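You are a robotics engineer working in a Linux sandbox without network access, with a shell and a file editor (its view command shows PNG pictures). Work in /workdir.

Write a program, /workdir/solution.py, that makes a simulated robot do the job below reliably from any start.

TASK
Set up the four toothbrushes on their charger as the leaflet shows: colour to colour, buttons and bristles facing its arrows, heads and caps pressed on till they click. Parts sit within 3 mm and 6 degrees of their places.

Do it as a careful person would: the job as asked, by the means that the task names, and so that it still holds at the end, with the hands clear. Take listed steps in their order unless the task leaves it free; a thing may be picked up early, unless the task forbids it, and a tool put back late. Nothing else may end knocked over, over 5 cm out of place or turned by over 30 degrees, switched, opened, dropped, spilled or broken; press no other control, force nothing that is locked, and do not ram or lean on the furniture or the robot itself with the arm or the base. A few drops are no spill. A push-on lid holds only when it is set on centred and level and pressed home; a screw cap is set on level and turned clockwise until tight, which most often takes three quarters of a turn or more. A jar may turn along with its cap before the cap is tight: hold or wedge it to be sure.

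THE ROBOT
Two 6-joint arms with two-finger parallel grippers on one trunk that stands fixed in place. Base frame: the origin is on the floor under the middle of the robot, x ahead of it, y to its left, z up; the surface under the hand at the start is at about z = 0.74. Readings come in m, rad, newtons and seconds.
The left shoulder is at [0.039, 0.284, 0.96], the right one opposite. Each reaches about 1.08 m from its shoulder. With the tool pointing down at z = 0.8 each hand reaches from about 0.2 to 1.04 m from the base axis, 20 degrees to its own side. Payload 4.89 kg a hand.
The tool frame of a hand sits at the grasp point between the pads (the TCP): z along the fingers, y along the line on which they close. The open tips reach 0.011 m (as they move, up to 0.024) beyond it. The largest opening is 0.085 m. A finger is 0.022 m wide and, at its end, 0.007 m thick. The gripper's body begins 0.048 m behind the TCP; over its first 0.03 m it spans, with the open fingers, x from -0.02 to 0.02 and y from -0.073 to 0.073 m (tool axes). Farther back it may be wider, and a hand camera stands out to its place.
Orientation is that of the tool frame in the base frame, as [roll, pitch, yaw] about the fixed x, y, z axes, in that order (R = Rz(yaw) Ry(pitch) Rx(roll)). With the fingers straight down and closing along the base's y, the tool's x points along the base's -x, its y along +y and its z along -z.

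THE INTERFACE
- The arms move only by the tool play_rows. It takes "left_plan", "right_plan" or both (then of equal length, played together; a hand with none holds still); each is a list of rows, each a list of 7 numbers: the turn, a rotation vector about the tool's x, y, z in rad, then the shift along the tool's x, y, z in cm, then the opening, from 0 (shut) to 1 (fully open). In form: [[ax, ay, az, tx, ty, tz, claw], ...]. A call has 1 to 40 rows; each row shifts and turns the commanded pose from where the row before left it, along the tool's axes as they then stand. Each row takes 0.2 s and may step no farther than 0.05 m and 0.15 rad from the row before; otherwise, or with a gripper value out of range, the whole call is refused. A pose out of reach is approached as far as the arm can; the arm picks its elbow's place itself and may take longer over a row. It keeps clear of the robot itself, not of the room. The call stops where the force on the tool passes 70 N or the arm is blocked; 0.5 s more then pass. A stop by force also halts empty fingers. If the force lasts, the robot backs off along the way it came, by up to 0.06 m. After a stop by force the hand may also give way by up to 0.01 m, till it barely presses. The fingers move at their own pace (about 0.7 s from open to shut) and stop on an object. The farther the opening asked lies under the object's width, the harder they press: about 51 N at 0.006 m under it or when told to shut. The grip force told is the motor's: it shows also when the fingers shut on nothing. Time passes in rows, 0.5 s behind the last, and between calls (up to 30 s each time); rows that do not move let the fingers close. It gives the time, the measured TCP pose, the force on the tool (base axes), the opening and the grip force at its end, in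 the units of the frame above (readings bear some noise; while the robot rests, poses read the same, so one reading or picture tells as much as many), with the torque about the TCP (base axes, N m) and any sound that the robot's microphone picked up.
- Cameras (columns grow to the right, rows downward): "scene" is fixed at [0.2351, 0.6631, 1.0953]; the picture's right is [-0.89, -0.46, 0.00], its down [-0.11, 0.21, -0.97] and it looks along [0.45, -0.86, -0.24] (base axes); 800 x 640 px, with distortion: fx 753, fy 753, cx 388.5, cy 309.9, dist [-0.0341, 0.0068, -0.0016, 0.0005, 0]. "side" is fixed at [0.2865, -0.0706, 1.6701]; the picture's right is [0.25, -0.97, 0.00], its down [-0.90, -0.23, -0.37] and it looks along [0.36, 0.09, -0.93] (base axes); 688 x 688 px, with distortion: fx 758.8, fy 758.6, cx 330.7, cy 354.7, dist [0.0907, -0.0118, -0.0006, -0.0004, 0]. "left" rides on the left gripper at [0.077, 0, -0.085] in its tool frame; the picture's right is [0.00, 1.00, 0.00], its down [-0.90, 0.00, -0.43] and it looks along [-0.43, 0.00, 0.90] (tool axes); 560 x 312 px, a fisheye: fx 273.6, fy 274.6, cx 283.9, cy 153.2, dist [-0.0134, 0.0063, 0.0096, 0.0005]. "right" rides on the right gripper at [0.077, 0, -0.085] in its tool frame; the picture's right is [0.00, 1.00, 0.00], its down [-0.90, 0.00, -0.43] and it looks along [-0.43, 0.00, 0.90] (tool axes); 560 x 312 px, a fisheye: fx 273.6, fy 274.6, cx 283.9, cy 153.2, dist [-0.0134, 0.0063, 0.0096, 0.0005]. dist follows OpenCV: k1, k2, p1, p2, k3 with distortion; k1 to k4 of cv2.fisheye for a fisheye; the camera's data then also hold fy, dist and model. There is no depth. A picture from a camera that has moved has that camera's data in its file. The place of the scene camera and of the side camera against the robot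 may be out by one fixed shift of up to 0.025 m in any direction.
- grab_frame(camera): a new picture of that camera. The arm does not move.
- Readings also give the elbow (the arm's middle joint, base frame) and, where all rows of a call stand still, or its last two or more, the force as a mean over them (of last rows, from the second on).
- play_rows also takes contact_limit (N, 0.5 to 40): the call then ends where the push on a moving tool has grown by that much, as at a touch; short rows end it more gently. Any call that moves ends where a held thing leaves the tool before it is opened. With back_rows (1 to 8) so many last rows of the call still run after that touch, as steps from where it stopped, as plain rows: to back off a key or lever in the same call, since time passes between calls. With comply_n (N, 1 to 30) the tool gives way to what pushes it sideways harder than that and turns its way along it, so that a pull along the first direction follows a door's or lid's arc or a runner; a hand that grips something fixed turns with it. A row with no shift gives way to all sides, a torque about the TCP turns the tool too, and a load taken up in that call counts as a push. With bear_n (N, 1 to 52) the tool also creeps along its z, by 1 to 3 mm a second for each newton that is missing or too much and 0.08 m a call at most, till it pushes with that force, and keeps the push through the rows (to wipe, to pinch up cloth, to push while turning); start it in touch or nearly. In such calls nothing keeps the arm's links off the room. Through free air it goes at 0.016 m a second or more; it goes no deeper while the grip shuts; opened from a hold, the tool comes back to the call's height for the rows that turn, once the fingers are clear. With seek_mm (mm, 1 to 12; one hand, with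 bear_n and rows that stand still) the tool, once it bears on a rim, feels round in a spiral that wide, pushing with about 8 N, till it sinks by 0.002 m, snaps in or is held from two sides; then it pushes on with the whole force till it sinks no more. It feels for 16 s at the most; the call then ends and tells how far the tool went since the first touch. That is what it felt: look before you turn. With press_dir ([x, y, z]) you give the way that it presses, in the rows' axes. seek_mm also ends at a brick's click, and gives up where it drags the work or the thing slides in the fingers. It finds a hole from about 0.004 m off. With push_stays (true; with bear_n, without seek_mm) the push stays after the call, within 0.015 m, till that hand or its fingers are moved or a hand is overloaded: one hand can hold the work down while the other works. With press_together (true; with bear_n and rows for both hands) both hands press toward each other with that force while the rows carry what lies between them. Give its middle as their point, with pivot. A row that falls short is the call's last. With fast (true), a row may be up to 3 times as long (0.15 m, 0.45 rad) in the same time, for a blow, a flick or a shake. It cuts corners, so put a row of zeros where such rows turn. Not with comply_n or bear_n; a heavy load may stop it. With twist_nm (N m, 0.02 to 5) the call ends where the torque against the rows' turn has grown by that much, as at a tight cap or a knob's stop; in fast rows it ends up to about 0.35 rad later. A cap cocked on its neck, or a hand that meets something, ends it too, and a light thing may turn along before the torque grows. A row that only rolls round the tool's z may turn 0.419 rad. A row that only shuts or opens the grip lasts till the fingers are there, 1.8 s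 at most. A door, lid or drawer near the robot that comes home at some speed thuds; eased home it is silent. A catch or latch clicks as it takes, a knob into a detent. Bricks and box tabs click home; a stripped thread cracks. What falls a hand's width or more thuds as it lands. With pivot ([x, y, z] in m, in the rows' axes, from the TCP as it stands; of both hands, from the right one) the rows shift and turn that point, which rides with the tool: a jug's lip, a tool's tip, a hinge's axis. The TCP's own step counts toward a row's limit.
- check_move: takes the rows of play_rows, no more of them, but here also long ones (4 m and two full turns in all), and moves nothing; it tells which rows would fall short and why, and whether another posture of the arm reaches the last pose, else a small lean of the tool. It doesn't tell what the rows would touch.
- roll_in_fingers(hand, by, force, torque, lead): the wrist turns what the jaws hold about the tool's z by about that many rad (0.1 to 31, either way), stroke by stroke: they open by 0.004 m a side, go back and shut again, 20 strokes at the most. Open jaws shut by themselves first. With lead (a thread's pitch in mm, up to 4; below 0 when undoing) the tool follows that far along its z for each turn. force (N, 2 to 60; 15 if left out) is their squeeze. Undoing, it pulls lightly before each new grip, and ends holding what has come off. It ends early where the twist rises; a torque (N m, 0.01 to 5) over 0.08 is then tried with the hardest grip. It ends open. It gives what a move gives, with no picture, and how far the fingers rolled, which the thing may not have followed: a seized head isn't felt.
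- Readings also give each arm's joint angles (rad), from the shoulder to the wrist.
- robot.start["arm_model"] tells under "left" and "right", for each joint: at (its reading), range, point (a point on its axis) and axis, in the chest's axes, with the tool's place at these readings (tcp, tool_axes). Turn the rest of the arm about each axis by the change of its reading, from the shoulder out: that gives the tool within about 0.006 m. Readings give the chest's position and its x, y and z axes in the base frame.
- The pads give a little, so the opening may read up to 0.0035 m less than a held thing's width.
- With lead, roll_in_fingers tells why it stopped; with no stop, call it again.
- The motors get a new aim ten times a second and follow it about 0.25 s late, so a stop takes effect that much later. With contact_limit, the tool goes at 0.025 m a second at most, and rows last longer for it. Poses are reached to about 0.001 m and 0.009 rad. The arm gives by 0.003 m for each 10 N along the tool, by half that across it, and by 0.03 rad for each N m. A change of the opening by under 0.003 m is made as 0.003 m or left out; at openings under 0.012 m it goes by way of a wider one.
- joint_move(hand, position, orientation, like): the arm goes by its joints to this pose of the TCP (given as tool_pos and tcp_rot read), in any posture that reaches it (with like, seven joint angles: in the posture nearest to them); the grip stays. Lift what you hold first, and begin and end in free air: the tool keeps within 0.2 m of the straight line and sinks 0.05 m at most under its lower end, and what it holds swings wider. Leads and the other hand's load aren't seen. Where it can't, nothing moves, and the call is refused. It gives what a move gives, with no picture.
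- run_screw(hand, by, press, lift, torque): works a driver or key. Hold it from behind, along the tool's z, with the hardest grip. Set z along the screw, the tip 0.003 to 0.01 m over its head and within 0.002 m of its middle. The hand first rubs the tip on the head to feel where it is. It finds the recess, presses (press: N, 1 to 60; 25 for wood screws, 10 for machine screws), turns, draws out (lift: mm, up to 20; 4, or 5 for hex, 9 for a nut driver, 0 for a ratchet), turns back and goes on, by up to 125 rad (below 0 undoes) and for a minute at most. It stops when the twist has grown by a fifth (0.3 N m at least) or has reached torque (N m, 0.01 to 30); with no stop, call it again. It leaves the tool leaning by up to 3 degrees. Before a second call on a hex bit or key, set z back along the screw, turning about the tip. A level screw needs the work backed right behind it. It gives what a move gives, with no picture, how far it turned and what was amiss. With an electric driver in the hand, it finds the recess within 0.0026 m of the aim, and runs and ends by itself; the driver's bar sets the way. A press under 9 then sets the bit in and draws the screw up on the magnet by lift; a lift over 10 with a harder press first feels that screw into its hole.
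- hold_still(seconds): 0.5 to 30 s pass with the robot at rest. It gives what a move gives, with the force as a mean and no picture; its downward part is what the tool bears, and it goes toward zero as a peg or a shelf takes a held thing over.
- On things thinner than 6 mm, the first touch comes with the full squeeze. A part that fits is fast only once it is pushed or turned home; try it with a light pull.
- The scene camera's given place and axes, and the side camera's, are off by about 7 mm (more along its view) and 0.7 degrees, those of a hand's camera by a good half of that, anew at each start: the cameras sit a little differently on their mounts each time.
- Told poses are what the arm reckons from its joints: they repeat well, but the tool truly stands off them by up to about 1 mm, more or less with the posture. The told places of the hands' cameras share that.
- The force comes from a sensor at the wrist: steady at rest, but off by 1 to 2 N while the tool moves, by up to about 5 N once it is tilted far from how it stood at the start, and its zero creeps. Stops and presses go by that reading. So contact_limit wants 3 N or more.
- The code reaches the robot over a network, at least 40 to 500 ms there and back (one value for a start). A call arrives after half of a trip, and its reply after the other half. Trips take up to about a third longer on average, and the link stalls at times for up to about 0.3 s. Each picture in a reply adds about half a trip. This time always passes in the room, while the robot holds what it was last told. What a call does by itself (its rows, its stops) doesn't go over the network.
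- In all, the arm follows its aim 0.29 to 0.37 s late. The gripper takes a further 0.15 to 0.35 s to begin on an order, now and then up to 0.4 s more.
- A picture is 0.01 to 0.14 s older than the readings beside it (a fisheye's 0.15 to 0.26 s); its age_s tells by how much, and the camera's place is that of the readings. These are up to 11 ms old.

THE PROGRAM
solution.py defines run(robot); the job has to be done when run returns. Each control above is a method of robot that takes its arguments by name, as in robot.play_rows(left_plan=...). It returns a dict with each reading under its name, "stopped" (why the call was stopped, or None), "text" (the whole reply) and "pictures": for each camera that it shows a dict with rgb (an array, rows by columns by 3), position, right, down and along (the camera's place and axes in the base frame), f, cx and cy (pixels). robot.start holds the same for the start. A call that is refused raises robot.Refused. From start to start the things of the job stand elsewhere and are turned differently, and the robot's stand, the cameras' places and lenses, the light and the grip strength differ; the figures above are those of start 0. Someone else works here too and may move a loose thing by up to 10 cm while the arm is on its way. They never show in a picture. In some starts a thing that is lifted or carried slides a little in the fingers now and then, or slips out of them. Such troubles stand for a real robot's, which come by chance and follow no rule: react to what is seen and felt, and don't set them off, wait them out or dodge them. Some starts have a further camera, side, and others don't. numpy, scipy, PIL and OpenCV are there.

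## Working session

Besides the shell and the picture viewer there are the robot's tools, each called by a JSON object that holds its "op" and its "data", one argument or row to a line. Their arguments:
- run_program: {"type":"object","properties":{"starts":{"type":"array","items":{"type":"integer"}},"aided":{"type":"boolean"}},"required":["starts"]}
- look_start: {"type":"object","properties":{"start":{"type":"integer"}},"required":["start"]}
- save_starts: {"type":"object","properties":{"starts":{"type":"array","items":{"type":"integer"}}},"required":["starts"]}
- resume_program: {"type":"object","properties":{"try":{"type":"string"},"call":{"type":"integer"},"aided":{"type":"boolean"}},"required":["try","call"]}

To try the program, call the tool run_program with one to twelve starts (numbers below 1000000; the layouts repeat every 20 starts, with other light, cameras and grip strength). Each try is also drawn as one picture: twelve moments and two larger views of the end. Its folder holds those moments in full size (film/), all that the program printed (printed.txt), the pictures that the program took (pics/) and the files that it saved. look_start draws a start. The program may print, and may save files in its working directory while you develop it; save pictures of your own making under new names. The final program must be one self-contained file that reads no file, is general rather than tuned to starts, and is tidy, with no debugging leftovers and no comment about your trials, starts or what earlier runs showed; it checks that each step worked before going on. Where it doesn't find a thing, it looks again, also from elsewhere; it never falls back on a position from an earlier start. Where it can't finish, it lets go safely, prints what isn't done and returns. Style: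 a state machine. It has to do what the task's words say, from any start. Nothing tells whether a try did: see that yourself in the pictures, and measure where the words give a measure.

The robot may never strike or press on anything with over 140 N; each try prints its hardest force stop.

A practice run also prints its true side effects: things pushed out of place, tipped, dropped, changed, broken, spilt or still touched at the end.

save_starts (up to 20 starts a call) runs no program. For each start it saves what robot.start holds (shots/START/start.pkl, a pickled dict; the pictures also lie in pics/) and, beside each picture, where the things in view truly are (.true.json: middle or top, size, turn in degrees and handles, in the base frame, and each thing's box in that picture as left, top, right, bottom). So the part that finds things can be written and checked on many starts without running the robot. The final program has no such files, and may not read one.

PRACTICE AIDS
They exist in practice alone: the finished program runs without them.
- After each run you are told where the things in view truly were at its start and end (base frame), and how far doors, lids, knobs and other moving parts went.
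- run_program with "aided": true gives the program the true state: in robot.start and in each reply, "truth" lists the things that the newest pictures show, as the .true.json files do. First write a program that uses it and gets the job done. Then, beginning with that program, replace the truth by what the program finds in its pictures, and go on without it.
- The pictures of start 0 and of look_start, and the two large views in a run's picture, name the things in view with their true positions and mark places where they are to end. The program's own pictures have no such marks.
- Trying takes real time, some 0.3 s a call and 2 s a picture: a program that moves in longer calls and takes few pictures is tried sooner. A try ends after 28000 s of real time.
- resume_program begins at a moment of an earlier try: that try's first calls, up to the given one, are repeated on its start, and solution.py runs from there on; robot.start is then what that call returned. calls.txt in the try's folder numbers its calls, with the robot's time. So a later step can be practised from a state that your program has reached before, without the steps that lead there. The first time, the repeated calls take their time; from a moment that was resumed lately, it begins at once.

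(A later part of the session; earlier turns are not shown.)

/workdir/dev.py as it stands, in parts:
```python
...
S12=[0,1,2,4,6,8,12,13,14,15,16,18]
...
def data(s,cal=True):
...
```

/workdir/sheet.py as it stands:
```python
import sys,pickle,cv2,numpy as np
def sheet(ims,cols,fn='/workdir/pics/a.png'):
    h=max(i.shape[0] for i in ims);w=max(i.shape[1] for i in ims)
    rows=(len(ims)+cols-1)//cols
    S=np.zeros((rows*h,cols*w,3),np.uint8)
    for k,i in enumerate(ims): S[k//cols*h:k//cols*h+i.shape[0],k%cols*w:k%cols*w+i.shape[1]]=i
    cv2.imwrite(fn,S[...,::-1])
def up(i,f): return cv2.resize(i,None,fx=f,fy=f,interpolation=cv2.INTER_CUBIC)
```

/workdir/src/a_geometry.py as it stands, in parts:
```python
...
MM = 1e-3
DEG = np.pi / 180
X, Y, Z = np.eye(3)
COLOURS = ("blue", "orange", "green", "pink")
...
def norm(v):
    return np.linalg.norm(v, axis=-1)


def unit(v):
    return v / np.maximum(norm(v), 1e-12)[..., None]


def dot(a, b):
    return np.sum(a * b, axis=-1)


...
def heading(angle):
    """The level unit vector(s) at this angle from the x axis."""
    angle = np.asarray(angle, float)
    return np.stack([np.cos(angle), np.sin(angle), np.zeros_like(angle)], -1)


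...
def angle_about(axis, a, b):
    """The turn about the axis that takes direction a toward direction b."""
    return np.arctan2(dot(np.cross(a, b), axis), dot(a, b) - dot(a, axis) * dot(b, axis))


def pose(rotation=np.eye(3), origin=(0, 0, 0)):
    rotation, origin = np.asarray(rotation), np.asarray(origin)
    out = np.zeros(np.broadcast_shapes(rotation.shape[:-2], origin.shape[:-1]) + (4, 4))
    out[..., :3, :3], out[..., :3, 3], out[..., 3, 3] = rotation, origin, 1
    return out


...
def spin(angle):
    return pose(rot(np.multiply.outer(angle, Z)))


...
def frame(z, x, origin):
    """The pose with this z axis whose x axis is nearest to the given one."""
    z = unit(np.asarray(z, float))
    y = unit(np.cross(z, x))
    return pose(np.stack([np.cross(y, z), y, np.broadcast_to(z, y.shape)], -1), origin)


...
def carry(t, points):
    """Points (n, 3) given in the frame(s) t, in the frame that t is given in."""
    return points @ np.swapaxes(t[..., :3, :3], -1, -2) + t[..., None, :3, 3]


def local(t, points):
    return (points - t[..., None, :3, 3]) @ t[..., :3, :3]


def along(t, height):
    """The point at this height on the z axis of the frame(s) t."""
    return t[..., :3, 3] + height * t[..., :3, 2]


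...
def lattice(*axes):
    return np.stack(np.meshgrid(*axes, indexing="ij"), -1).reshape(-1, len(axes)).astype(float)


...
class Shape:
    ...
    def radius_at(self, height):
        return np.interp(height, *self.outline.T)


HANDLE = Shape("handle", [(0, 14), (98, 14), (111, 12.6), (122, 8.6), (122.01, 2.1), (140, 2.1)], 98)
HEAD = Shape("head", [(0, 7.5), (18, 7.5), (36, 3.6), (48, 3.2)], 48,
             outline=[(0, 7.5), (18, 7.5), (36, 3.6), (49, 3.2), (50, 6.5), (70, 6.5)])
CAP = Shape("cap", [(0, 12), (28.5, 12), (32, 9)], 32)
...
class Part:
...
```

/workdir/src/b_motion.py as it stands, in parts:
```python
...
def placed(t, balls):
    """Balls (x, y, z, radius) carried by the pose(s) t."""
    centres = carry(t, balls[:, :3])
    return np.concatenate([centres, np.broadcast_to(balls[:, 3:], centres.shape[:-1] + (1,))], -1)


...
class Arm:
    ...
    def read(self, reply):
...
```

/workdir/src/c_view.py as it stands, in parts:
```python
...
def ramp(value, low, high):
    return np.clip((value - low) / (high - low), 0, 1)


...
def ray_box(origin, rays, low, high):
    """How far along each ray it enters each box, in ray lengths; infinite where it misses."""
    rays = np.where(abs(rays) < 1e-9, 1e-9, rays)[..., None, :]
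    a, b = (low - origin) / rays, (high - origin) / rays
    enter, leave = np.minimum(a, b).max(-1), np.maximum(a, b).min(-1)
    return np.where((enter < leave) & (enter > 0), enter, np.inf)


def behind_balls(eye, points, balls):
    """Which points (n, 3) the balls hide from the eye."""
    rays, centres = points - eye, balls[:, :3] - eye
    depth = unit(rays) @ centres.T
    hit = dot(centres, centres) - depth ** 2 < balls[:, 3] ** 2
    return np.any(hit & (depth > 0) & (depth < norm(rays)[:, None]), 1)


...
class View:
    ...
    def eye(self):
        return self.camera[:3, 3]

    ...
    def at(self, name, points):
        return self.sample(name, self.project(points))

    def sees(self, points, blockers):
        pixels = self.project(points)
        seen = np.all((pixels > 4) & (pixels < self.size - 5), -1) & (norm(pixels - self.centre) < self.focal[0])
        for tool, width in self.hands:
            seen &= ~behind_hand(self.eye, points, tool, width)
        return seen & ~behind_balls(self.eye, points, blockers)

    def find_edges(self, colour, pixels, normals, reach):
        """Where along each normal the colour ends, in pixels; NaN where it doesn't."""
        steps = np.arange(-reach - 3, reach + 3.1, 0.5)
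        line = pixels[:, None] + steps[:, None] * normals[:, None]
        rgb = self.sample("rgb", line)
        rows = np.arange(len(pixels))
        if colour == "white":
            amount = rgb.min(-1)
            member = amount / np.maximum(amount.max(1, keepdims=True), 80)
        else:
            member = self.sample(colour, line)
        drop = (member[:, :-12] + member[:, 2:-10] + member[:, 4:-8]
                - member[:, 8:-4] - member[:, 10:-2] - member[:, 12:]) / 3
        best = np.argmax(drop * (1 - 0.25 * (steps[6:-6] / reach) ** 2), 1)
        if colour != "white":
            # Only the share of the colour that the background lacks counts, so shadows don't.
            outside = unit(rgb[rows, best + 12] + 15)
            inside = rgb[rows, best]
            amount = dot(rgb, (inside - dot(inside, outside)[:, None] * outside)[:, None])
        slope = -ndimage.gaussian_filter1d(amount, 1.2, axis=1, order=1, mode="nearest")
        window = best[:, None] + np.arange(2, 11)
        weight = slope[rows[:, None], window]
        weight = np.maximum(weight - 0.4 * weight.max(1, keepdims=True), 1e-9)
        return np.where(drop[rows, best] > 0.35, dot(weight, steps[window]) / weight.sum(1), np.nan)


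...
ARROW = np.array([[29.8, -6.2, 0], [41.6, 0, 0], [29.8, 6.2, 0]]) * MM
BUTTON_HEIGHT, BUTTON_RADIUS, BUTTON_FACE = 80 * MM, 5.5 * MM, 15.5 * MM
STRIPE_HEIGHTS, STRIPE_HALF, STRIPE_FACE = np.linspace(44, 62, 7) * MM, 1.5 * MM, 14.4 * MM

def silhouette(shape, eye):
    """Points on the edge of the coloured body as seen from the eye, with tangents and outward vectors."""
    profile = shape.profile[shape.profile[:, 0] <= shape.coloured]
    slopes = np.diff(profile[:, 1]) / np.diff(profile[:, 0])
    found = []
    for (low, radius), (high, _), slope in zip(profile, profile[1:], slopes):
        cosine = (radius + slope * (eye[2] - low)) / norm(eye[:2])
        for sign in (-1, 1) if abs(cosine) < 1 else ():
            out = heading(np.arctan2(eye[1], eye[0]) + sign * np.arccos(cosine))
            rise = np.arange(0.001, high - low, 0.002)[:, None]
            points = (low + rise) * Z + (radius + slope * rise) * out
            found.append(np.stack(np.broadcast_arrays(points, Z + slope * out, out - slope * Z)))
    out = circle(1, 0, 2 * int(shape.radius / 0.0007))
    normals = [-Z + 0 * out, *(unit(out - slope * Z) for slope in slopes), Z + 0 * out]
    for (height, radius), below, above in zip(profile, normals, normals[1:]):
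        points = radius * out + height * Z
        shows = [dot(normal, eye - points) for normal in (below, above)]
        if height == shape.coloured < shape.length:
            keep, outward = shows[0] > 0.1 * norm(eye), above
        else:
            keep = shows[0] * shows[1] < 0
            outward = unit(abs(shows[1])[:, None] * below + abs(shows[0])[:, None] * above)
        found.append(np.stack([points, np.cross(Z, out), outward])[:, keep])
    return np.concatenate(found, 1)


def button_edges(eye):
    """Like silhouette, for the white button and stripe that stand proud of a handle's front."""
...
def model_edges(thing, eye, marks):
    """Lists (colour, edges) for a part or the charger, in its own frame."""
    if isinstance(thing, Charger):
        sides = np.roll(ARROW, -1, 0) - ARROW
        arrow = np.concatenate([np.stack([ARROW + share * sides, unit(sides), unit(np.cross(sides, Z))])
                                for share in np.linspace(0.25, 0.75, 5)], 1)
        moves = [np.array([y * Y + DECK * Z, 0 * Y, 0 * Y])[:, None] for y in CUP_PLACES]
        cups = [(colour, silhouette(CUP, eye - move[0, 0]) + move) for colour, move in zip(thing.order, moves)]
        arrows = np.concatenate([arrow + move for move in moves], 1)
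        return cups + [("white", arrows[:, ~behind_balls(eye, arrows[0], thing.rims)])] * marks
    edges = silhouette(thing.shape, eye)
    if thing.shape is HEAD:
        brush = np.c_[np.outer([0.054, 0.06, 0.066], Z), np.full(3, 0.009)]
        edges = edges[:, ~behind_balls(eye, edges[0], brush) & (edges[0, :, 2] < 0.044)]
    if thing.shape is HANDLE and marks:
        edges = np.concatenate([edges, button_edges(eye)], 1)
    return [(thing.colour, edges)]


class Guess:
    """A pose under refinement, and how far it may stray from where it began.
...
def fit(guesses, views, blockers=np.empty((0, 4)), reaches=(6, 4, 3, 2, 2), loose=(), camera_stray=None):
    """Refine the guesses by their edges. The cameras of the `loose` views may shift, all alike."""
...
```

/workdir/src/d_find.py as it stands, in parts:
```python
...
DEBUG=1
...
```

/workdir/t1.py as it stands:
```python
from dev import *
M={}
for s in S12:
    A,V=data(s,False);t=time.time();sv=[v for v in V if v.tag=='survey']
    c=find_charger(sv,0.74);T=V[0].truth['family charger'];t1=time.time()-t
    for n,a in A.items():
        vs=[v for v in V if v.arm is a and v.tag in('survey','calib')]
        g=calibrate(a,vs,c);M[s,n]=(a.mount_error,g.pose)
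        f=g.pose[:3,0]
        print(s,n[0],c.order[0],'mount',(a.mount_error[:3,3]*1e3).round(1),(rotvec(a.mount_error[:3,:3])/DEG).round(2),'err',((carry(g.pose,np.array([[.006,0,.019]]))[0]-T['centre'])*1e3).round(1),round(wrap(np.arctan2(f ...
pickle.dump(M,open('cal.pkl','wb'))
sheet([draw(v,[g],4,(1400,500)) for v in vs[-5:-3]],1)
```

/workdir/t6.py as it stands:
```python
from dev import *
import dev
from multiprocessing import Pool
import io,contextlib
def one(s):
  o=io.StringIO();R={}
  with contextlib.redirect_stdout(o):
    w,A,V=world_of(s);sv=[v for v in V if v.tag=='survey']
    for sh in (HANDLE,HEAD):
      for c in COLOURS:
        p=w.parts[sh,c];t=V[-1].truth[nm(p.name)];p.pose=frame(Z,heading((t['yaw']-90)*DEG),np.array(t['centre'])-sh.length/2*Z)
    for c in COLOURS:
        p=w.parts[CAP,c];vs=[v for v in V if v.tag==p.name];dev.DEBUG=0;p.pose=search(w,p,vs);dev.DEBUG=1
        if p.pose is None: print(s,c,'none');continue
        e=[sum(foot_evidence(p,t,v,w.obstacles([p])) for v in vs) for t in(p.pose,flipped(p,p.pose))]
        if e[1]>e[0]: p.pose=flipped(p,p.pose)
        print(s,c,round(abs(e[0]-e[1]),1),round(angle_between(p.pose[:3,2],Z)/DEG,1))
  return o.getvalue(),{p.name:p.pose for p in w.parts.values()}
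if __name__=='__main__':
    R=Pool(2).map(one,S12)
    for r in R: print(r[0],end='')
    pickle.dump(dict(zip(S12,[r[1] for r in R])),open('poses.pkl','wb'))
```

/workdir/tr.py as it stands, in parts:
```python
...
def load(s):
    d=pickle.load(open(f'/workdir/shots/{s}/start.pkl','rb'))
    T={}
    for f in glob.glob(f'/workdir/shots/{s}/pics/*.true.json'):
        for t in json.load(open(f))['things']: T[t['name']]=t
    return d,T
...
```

View /workdir/pics/a.png

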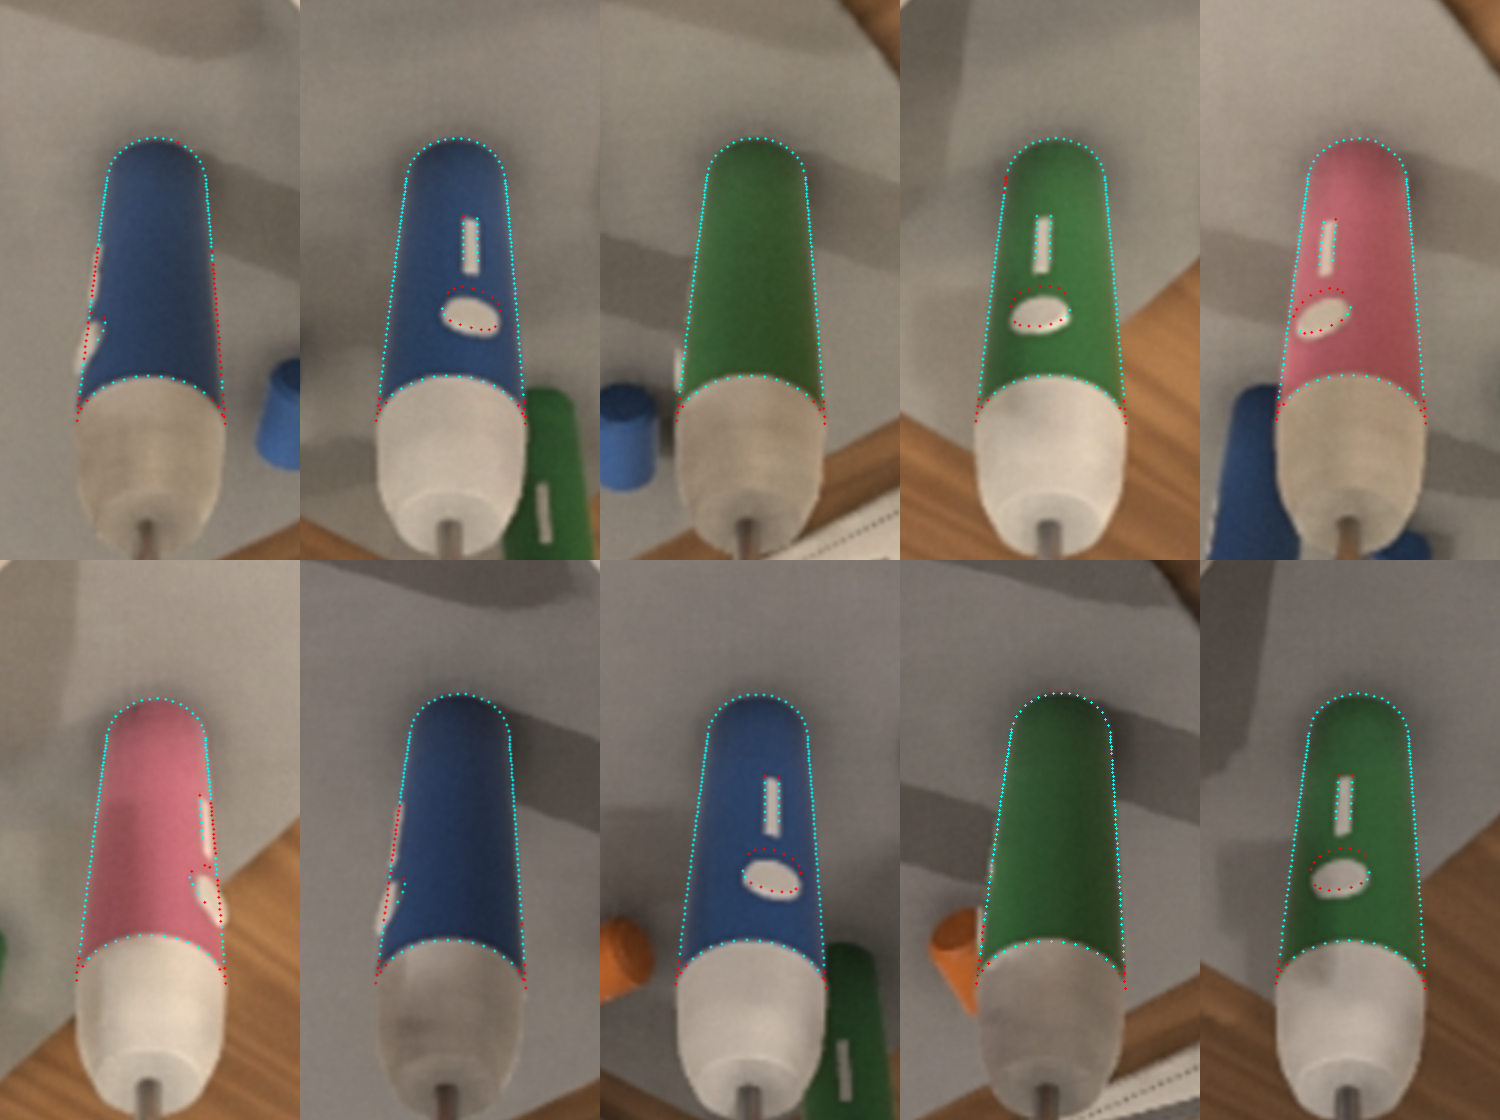

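```bash
cd /workdir && python - <<'E'
s=open('src/a_geometry.py').read()
s=s.replace("[(0, 14), (98, 14), (111, 12.6), (122, 8.6), (122.01, 2.1), (140, 2.1)], 98)","[(0, 14), (100, 14), (111, 12.6), (122, 8.6), (122.01, 2.1), (140, 2.1)], 100)").replace("(36, 3.6), (48, 3.2)","(35, 3.6), (48, 3.4)").replace("(36, 3.6), (49, 3.2)","(35, 3.6), (49, 3.4)")
open('src/a_geometry.py','w').write(s)
s=open('src/c_view.py').read()
s=s.replace("""        return np.where(drop[rows, best] > 0.35, dot(weight, steps[window]) / weight.sum(1), np.nan)""","""        fringe = 0.35 * (colour != "white")
        return np.where(drop[rows, best] > 0.35, dot(weight, steps[window]) / weight.sum(1) + fringe, np.nan)""")
s=s.replace("80 * MM, 5.5 * MM, 15.5 * MM","82 * MM, 5 * MM, 15.5 * MM").replace("np.linspace(44, 62, 7) * MM, 1.5 * MM","np.linspace(47, 63, 7) * MM, 1.25 * MM")
s=s.replace("""    if thing.shape is HANDLE and marks:
        edges = np.concatenate([edges, button_edges(eye)], 1)
""","""    if thing.shape is HANDLE:
        edges = edges[:, abs(edges[0, :, 2] - 0.096) > 0.0035]
        edges = np.concatenate([edges] + [button_edges(eye)] * marks, 1)
""").replace("shows[0] > 0.1 * norm(eye), above","shows[0] > 0.25 * norm(eye[:2]), above")
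open('src/c_view.py','w').write(s)
E
cat >> src/d_find.py <<'E'


# A head's neck, back plate and bristles as boxes, and the heights of its coloured tufts.
BRUSH = np.array([[[-3, -3, 30], [-7.5, -5, 48], [-2.5, -4.5, 50]], [[3, 3, 49], [-2.5, 5, 70], [6.5, 4.5, 69]]]) * MM
BAND = np.array([56.5, 62.5]) * MM


def front_evidence(part, poses, view, blockers):
    """How well a handle's white marks, or a head's coloured tufts, show where each pose puts them."""
    eyes = local(poses, view.eye[None])
    if part.shape is HANDLE:
        spots = np.r_[STRIPE_HEIGHTS[::2], BUTTON_HEIGHT + np.array([-0.002, 0, 0.002])][:, None] * Z
        aside = np.where(spots[:, 2] > 0.07, 0.55, 0.27)
        normals = np.vstack([heading(sign * aside) for sign in (0, -1, 1)])
        points = np.tile(spots, (3, 1)) + STRIPE_FACE * normals
        facing = ramp(unit(eyes[:, 0, :2] - STRIPE_FACE * X[:2])[:, 0], 0.35, 0.6)
        points = carry(poses, points)
        mark, left, right = np.split(view.at(part.colour, points), 3, 1)
        seen = view.sees(np.vstack(points[:, :len(spots)]), blockers).reshape(mark.shape)
        return facing * np.mean(seen * ((left + right) / 2 - mark), 1)
    middle = along(poses[0], BAND.mean())
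    points = carry(frame(middle - view.eye, poses[0, :3, 2], middle), lattice(*[np.arange(-11, 11.1, 0.8) * MM] * 2, [0]))
    points = points[view.sees(points, blockers)]
    if len(points) < 300:
        return np.zeros(len(poses))
    rays = local(poses, points) - eyes
    depth = ray_box(eyes[:, :, None], rays, *BRUSH)
    height = eyes[..., 2] + np.minimum(depth.min(-1), 9) * rays[..., 2]
    first = np.where(np.isfinite(depth.min(-1)), depth.argmin(-1), -1)
    tufts = (first == 2) & (height > BAND[0]) & (height < BAND[1])
    coloured = view.at(part.colour, points)
    return ((tufts | (first == 0)) @ coloured) / np.maximum(tufts | (first == 0), coloured * (first >= 0)).sum(1)


def find_front(part, views, blockers):
    """Turn the part's pose about its axis to where its front is seen. Returns how clearly it showed."""
    poses = part.pose @ spin(np.arange(0, 360, 3) * DEG)
    evidence = np.array([front_evidence(part, poses, view, blockers) for view in views])
    best = np.argmax(ndimage.gaussian_filter1d(evidence.sum(0), 1.5, mode="wrap"))
    part.pose = poses[best]
    if DEBUG: part.ev=evidence
    return evidence[:, best].max()
E
cat > t8.py <<'E'
from dev import *
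import dev
P=pickle.load(open('poses.pkl','rb'))
items=[];E0=np.empty((0,4))
for s in S12:
    A,V=data(s)
    for c in COLOURS:
        for sh in (HANDLE,HEAD):
            p=Part(sh,c);t=P[s][p.name];vs=[v for v in V if v.tag==p.name]
            g=Guess(p,t,(.01,.01,.001,.003,.003,.001));fit([g],vs,reaches=(4,3,2,2))
            items.append((s,p,g.pose,vs,g.match))
if __name__=='__main__':
  for sh in (HANDLE,HEAD):
    for s,p,t,vs,m in items:
        if p.shape is not sh: continue
        p.pose=t;t0=time.time();e=find_front(p,vs,E0);t0=time.time()-t0;a=angle_about(Z,t[:3,0],p.pose[:3,0])/DEG
        g=Guess(p,p.pose,(.01,.01,.001,.003,.003,.2),marks=True);fit([g],vs,reaches=(4,3,2,2))
        ev=p.ev.sum(0)
        print('%d %s m%.2f e%.2f/%.2f %d %.1f |'%(s,p.name[:2],m,e,ev.max()-ev[12:-12].max(),a,angle_about(Z,t[:3,0],g.pose[:3,0])/DEG),end='\n' if p.colour=='pink' else ' ')
    print(t0)
E
python t1.py >/dev/null; OMP_NUM_THREADS=1 python t8.py
```

```text
0 bl m0.90 e1.00/1.00 0 -0.2 | 0 or m0.90 e1.00/0.77 0 -0.2 | 0 gr m0.97 e1.00/0.99 0 -0.8 | 0 pi m0.90 e1.00/1.36 0 -0.1 |
1 bl m0.89 e1.00/0.94 0 0.2 | 1 or m0.93 e1.00/0.83 0 0.2 | 1 gr m0.97 e1.00/0.98 0 -0.4 | 1 pi m0.90 e1.00/1.34 0 -0.2 |
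2 bl m0.91 e1.00/1.00 0 0.5 | 2 or m0.90 e1.00/0.79 0 0.1 | 2 gr m0.96 e1.00/0.99 0 -0.0 | 2 pi m0.90 e1.00/1.37 0 0.1 |
4 bl m0.89 e1.00/1.12 0 0.6 | 4 or m0.88 e1.00/0.81 0 0.8 | 4 gr m0.96 e1.00/0.97 0 0.1 | 4 pi m0.90 e1.00/1.17 0 0.2 |
6 bl m0.90 e1.00/1.02 0 0.6 | 6 or m0.95 e1.00/0.82 0 0.3 | 6 gr m0.98 e1.00/1.00 0 -0.0 | 6 pi m0.91 e1.00/1.32 0 -0.3 |
8 bl m0.90 e1.00/1.03 0 0.6 | 8 or m0.90 e1.00/0.85 0 0.2 | 8 gr m0.98 e1.00/0.99 0 -0.1 | 8 pi m0.91 e1.00/1.28 0 -0.0 |
12 bl m0.90 e1.00/1.02 0 0.1 | 12 or m0.91 e1.00/0.83 0 0.4 | 12 gr m0.96 e1.00/0.98 0 -0.2 | 12 pi m0.90 e1.00/1.30 0 -0.1 |
13 bl m0.90 e1.00/1.00 0 0.1 | 13 or m0.92 e1.00/0.88 0 -0.0 | 13 gr m0.97 e1.00/0.99 0 -0.2 | 13 pi m0.91 e1.00/1.39 0 0.2 |
14 bl m0.90 e1.00/1.03 0 0.2 | 14 or m0.94 e1.00/0.76 0 -0.1 | 14 gr m0.98 e1.00/1.00 0 -0.2 | 14 pi m0.91 e1.00/1.29 0 -0.1 |
15 bl m0.89 e1.00/1.18 0 0.8 | 15 or m0.91 e1.00/0.83 0 1.0 | 15 gr m0.97 e1.00/0.99 0 0.1 | 15 pi m0.90 e1.00/1.15 3 0.5 |
16 bl m0.90 e1.00/1.16 0 0.4 | 16 or m0.93 e1.00/0.86 0 0.2 | 16 gr m0.96 e1.00/0.99 0 -0.1 | 16 pi m0.90 e1.00/1.19 0 -0.2 |
18 bl m0.89 e1.00/0.93 0 0.6 | 18 or m0.90 e1.00/0.79 0 0.3 | 18 gr m0.98 e1.00/0.99 0 -0.2 | 18 pi m0.90 e1.00/1.36 0 0.5 |
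0.003605365753173828
0 bl m1.00 e0.55/0.42 -11 -12.0 | 0 or m1.00 e0.58/0.30 5 6.0 | 0 gr m1.00 e0.56/0.12 20 21.0 | 0 pi m1.00 e0.73/0.62 -2 -3.0 |
1 bl m1.00 e0.53/0.40 -12 -12.0 | 1 or m1.00 e0.50/0.36 6 6.0 | 1 gr m1.00 e0.61/0.16 15 15.0 | 1 pi m1.00 e0.71/0.58 -2 -3.0 |
2 bl m1.00 e0.66/0.47 -8 -9.0 | 2 or m1.00 e0.53/0.29 8 9.0 | 2 gr m0.99 e0.54/0.08 26 27.0 | 2 pi m1.00 e0.65/0.50 -2 -3.0 |
4 bl m1.00 e0.45/0.33 -8 -9.0 | 4 or m1.00 e0.45/0.26 9 9.0 | 4 gr m1.00 e0.49/0.07 30 30.0 | 4 pi m1.00 e0.68/0.59 0 0.0 |
6 bl m1.00 e0.62/0.42 -12 -12.0 | 6 or m1.00 e0.49/0.29 5 6.0 | 6 gr m1.00 e0.64/0.12 24 24.0 | 6 pi m1.00 e0.70/0.60 -3 -3.0 |
8 bl m1.00 e0.45/0.32 -8 -9.0 | 8 or m1.00 e0.42/0.23 9 9.0 | 8 gr m1.00 e0.54/0.15 24 24.0 | 8 pi m1.00 e0.61/0.51 0 0.0 |
12 bl m1.00 e0.53/0.40 -9 -9.0 | 12 or m1.00 e0.51/0.30 9 9.0 | 12 gr m1.00 e0.56/0.13 18 18.0 | 12 pi m1.00 e0.69/0.57 0 0.0 |
13 bl m0.99 e0.46/0.33 -9 -9.0 | 13 or m0.98 e0.43/0.20 9 9.0 | 13 gr m1.00 e0.50/0.09 26 27.0 | 13 pi m1.00 e0.67/0.56 -3 -3.0 |
14 bl m1.00 e0.52/0.40 -9 -9.0 | 14 or m1.00 e0.49/0.30 8 9.0 | 14 gr m1.00 e0.47/0.07 30 30.0 | 14 pi m0.99 e0.66/0.62 0 0.0 |
15 bl m1.00 e0.51/0.36 -6 -6.0 | 15 or m1.00 e0.45/0.28 9 9.0 | 15 gr m0.99 e0.56/0.08 18 18.0 | 15 pi m1.00 e0.62/0.52 0 0.0 |
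16 bl m1.00 e0.55/0.42 -5 -6.0 | 16 or m1.00 e0.53/0.35 9 9.0 | 16 gr m1.00 e0.55/0.12 8 9.0 | 16 pi m1.00 e0.70/0.67 0 0.0 |
18 bl m0.97 e0.49/0.33 -12 -12.0 | 18 or m0.98 e0.45/0.24 5 6.0 | 18 gr m0.99 e0.49/0.11 26 27.0 | 18 pi m0.99 e0.60/0.50 0 0.0 |
0.09118032455444336
```

```bash
cd /workdir && cat > t9.py <<'E'
from t8 import *
its=[i for i in items if i[1].shape is HEAD][:24]
def setp(q):
    nr,px0,px1,py,pz0,bx,by,bz0,bz1,b0,b1=q
    dev.BRUSH[:]=np.array([[[-nr,-nr,30],[px0,-py,pz0],[px1,-by,bz0]],[[nr,nr,50],[px1,py,70],[bx,by,bz1]]])*MM;dev.BAND[:]=np.array([b0,b1])*MM
def sc(q):
    setp(q);return np.mean([front_evidence(p,t[None],v,E0)[0] for s,p,t,vs,m in its for v in vs])
q=np.array([3,-7.5,-2.5,5,48,6.5,4.5,50,69,56.5,62.5]);b=sc(q);print(b)
for st in (1,1,1,.5,.5,.5,.25):
    for i in range(len(q)):
        if i in(1,3,8): continue
        for d in(-st,st):
            r=q.copy();r[i]+=d;x=sc(r)
            if x>b+1e-3: q,b=r,x;break
    print(q,b)
ims=[]
for k in range(8):
    acc=[]
    for s,p,t,vs,m in [i for i in items if i[1].shape is HEAD][k//2::4]:
        v=vs[k%2];mid=along(t,.058);F=frame(mid-v.eye,-Z,mid)
        acc.append(v.at('rgb',carry(F,lattice(*[np.arange(-16,16,.08)*MM]*2,[0]))).reshape(400,400,3))
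    im=np.clip(np.mean(acc,0)*1.3,0,255).astype(np.uint8)
    boxes=list(zip(*BRUSH))+[(np.r_[BRUSH[0,2,:2],BAND[0]],np.r_[BRUSH[1,2,:2],BAND[1]])]
    for lo,hi in boxes[1:]:
        C=lattice(*zip(lo,hi));L=local(F,carry(t,C));d=norm(mid-v.eye);uv=(L[:,:2]*d/(d+L[:,2:])/MM+16)/.08
        for i in range(8):
            for j in(1,2,4):
                if not i&j: cv2.line(im,tuple(uv[i,::-1].astype(int).tolist()),tuple(uv[i|j,::-1].astype(int).tolist()),(255,255,0),1)
    ims.append(im)
sheet(ims,4)
E
OMP_NUM_THREADS=1 python t9.py
```

```text
0.48913765
[ 2.  -7.5 -1.5  5.  49.   6.5  3.5 51.  69.  56.5 61.5] 0.6878681
[ 2.  -7.5 -1.5  5.  50.   6.5  3.5 51.  69.  56.5 61.5] 0.6893491
[ 2.  -7.5 -1.5  5.  50.   6.5  3.5 51.  69.  56.5 61.5] 0.6893491
[ 2.  -7.5 -1.   5.  50.   6.5  3.5 50.5 69.  57.  61.5] 0.72229165
[ 2.  -7.5 -1.   5.  50.   6.5  3.5 50.5 69.  57.  61.5] 0.72229165
[ 2.  -7.5 -1.   5.  50.   6.5  3.5 50.5 69.  57.  61.5] 0.72229165
[ 2.  -7.5 -1.   5.  50.   6.5  3.5 50.5 69.  57.  61.5] 0.72229165
```

View /workdir/pics/a.png

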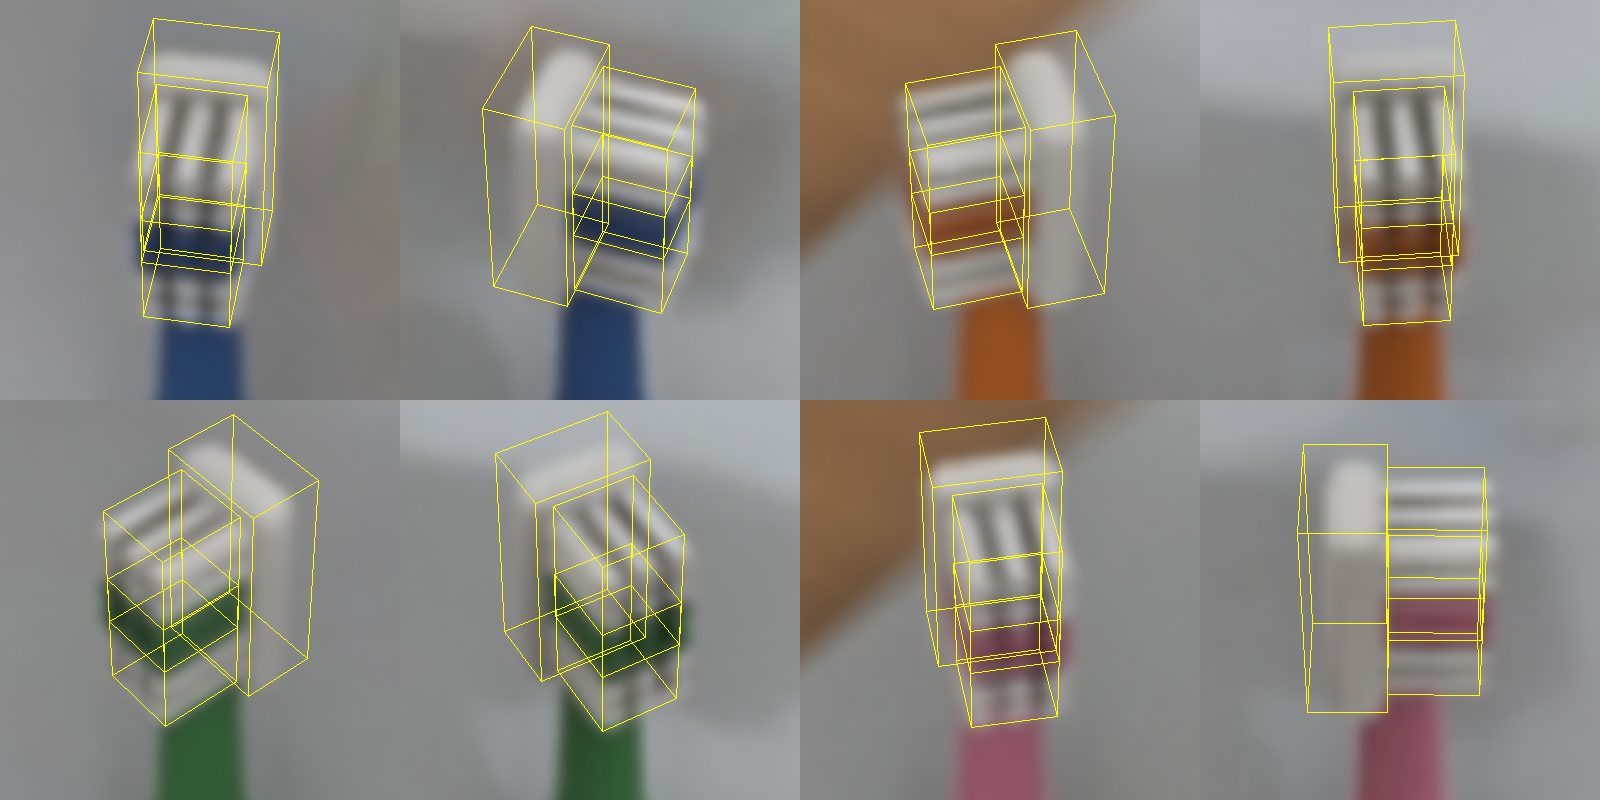

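```bash
cd /workdir && python - <<'E'
s=open('src/d_find.py').read()
a=s.index("# A head's neck, back plate");b=s.index("def front_evidence")
s=s[:a]+"""# A head's back plate and bristles as boxes (low corners, high corners), and the height of its coloured tufts.
BRUSH = np.array([[[-5, -5, 50], [-1, -4.1, 51]], [[-1, 5, 70], [6.8, 4.1, 69]]]) * MM
BAND_HEIGHT, BAND_HALF = 59.6 * MM, 2.8 * MM


"""+s[b:]
a=s.index("    middle = along(poses[0], BAND.mean())");b=s.index("def find_front")
s=s[:a]+"""    middle = along(poses[0], BAND_HEIGHT)
    window = lattice(*[np.arange(-11, 11.1, 0.8) * MM] * 2, [0])
    points = carry(frame(middle - view.eye, poses[0, :3, 2], middle), window)
    points = points[view.sees(points, blockers)]
    if len(points) < len(window) / 2:
        return np.zeros(len(poses))
    rays = local(poses, points) - eyes
    plate, bristles = np.moveaxis(np.minimum(ray_box(eyes[:, :, None], rays, *BRUSH), 9), -1, 0)
    tufts = (bristles < plate) & (abs(eyes[..., 2] + bristles * rays[..., 2] - BAND_HEIGHT) < BAND_HALF)
    heights = np.arange(0.002, HEAD.coloured, 0.002)
    neck = behind_balls(view.eye, points, placed(poses[0], np.c_[np.outer(heights, Z), HEAD.radius_at(heights)]))
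    expected, coloured = tufts | (neck & (bristles == plate)), view.at(part.colour, points)
    return (expected @ coloured) / (np.maximum(expected, coloured).sum(1) + 1)


"""+s[b:]
open('src/d_find.py','w').write(s)
E
OMP_NUM_THREADS=1 python t8.py | tail -13;  OMP_NUM_THREADS=1 python t6.py
```

```text
0 bl m1.00 e0.55/0.41 -5 -6.0 | 0 or m1.00 e0.61/0.42 2 3.0 | 0 gr m1.00 e0.65/0.50 2 3.0 | 0 pi m1.00 e0.69/0.65 0 0.0 |
1 bl m1.00 e0.57/0.39 -3 -3.0 | 1 or m1.00 e0.54/0.42 3 3.0 | 1 gr m1.00 e0.64/0.53 0 -0.0 | 1 pi m1.00 e0.66/0.59 0 0.0 |
2 bl m1.00 e0.58/0.49 -2 -3.0 | 2 or m1.00 e0.57/0.37 5 6.0 | 2 gr m0.99 e0.60/0.40 2 3.0 | 2 pi m1.00 e0.58/0.47 0 0.0 |
4 bl m1.00 e0.43/0.31 -5 -6.0 | 4 or m1.00 e0.50/0.37 9 9.0 | 4 gr m1.00 e0.55/0.32 6 6.0 | 4 pi m1.00 e0.60/0.49 3 3.0 |
6 bl m1.00 e0.60/0.49 -6 -6.0 | 6 or m1.00 e0.54/0.39 2 3.0 | 6 gr m1.00 e0.62/0.50 0 -0.0 | 6 pi m1.00 e0.67/0.58 0 0.0 |
8 bl m1.00 e0.52/0.50 -5 -6.0 | 8 or m1.00 e0.55/0.41 6 6.0 | 8 gr m1.00 e0.60/0.44 3 3.0 | 8 pi m1.00 e0.61/0.55 0 0.0 |
12 bl m1.00 e0.58/0.43 -2 -3.0 | 12 or m1.00 e0.53/0.39 6 6.0 | 12 gr m1.00 e0.63/0.44 3 3.0 | 12 pi m1.00 e0.69/0.59 3 3.0 |
13 bl m0.99 e0.36/0.20 -9 -9.0 | 13 or m0.98 e0.49/0.38 6 6.0 | 13 gr m1.00 e0.57/0.38 2 3.0 | 13 pi m1.00 e0.60/0.54 3 3.0 |
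14 bl m1.00 e0.57/0.37 -3 -3.0 | 14 or m1.00 e0.52/0.36 5 6.0 | 14 gr m1.00 e0.54/0.25 6 6.0 | 14 pi m0.99 e0.66/0.55 0 0.0 |
15 bl m1.00 e0.58/0.41 0 -0.0 | 15 or m1.00 e0.48/0.30 6 6.0 | 15 gr m0.99 e0.55/0.36 0 -0.0 | 15 pi m1.00 e0.67/0.52 0 0.0 |
16 bl m1.00 e0.67/0.55 -5 -6.0 | 16 or m1.00 e0.61/0.49 5 6.0 | 16 gr m1.00 e0.59/0.45 0 -0.0 | 16 pi m1.00 e0.68/0.61 2 3.0 |
18 bl m0.97 e0.56/0.45 -9 -9.0 | 18 or m0.98 e0.44/0.28 5 6.0 | 18 gr m0.99 e0.55/0.32 2 3.0 | 18 pi m0.99 e0.61/0.54 0 0.0 |
0.06403565406799316
(0.58 0.94)0 blue 1.2 90.0
(0.91 1.16)(0.48 1.19)0 orange 6.7 49.9
(0.51 0.64)(0.21 0.76)0 green 1.8 89.0
0 pink none
(0.58 0.86)(0.20 0.98)1 blue 0.4 89.0
(0.49 0.98)1 orange 1.5 93.1
(0.59 0.94)1 green 1.2 89.3
(0.42 0.96)(0.22 0.90)1 pink 0.9 91.4
(0.33 0.62)(0.56 0.66)2 blue 2.2 89.2
(0.36 1.08)(0.31 1.09)2 orange 1.8 87.4
(0.21 1.00)(0.56 1.00)2 green 1.8 90.3
(0.53 1.24)2 pink 4.2 92.0
4 blue none
(0.31 1.13)(0.55 1.08)4 orange 3.4 88.5
(0.29 0.66)4 green 0.2 94.6
(0.55 0.62)4 pink 2.0 89.8
(0.50 0.95)6 blue 1.3 94.9
(0.21 0.54)(0.41 1.08)6 orange 1.6 90.9
(0.50 0.99)6 green 1.7 84.3
(0.23 1.03)(0.48 1.04)6 pink 2.0 89.7
(0.29 0.45)(0.35 0.90)8 blue 0.9 89.1
(0.31 1.03)(0.46 0.97)8 orange 1.8 90.2
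(0.36 0.80)8 green 0.1 92.7
(0.32 1.04)(0.49 0.96)8 pink 1.9 89.2
(0.38 0.93)(0.46 0.93)12 blue 1.5 89.1
(0.50 0.91)12 orange 0.9 87.8
(0.45 1.05)12 green 1.8 83.3
12 pink 0.0 4.3
13 blue 0.0 90.5
(0.32 0.57)(0.32 1.25)13 orange 2.0 91.3
(0.32 0.83)(0.24 0.89)13 green 0.0 92.1
(0.60 1.21)13 pink 3.9 89.9
(0.49 0.89)14 blue 0.6 92.7
(0.31 0.64)(0.36 0.54)14 orange 1.7 89.1
(0.54 0.70)14 green 1.2 87.5
(0.22 0.98)14 pink 0.0 89.1
(0.59 1.03)15 blue 2.1 84.6
(0.50 0.90)15 orange 0.8 92.1
15 green 0.0 89.7
(0.69 1.31)(0.69 0.99)15 pink 6.7 2.9
(0.32 0.49)(0.30 0.97)16 blue 1.3 90.7
(0.32 0.75)(0.30 0.92)16 orange 0.0 88.7
(0.48 0.45)16 green 3.4 99.7
(0.45 0.83)16 pink 0.1 91.1
(0.54 0.60)18 blue 2.2 88.7
(0.22 1.04)(0.51 1.24)18 orange 4.2 89.9
18 green none
(0.34 0.67)18 pink 0.5 91.0
```

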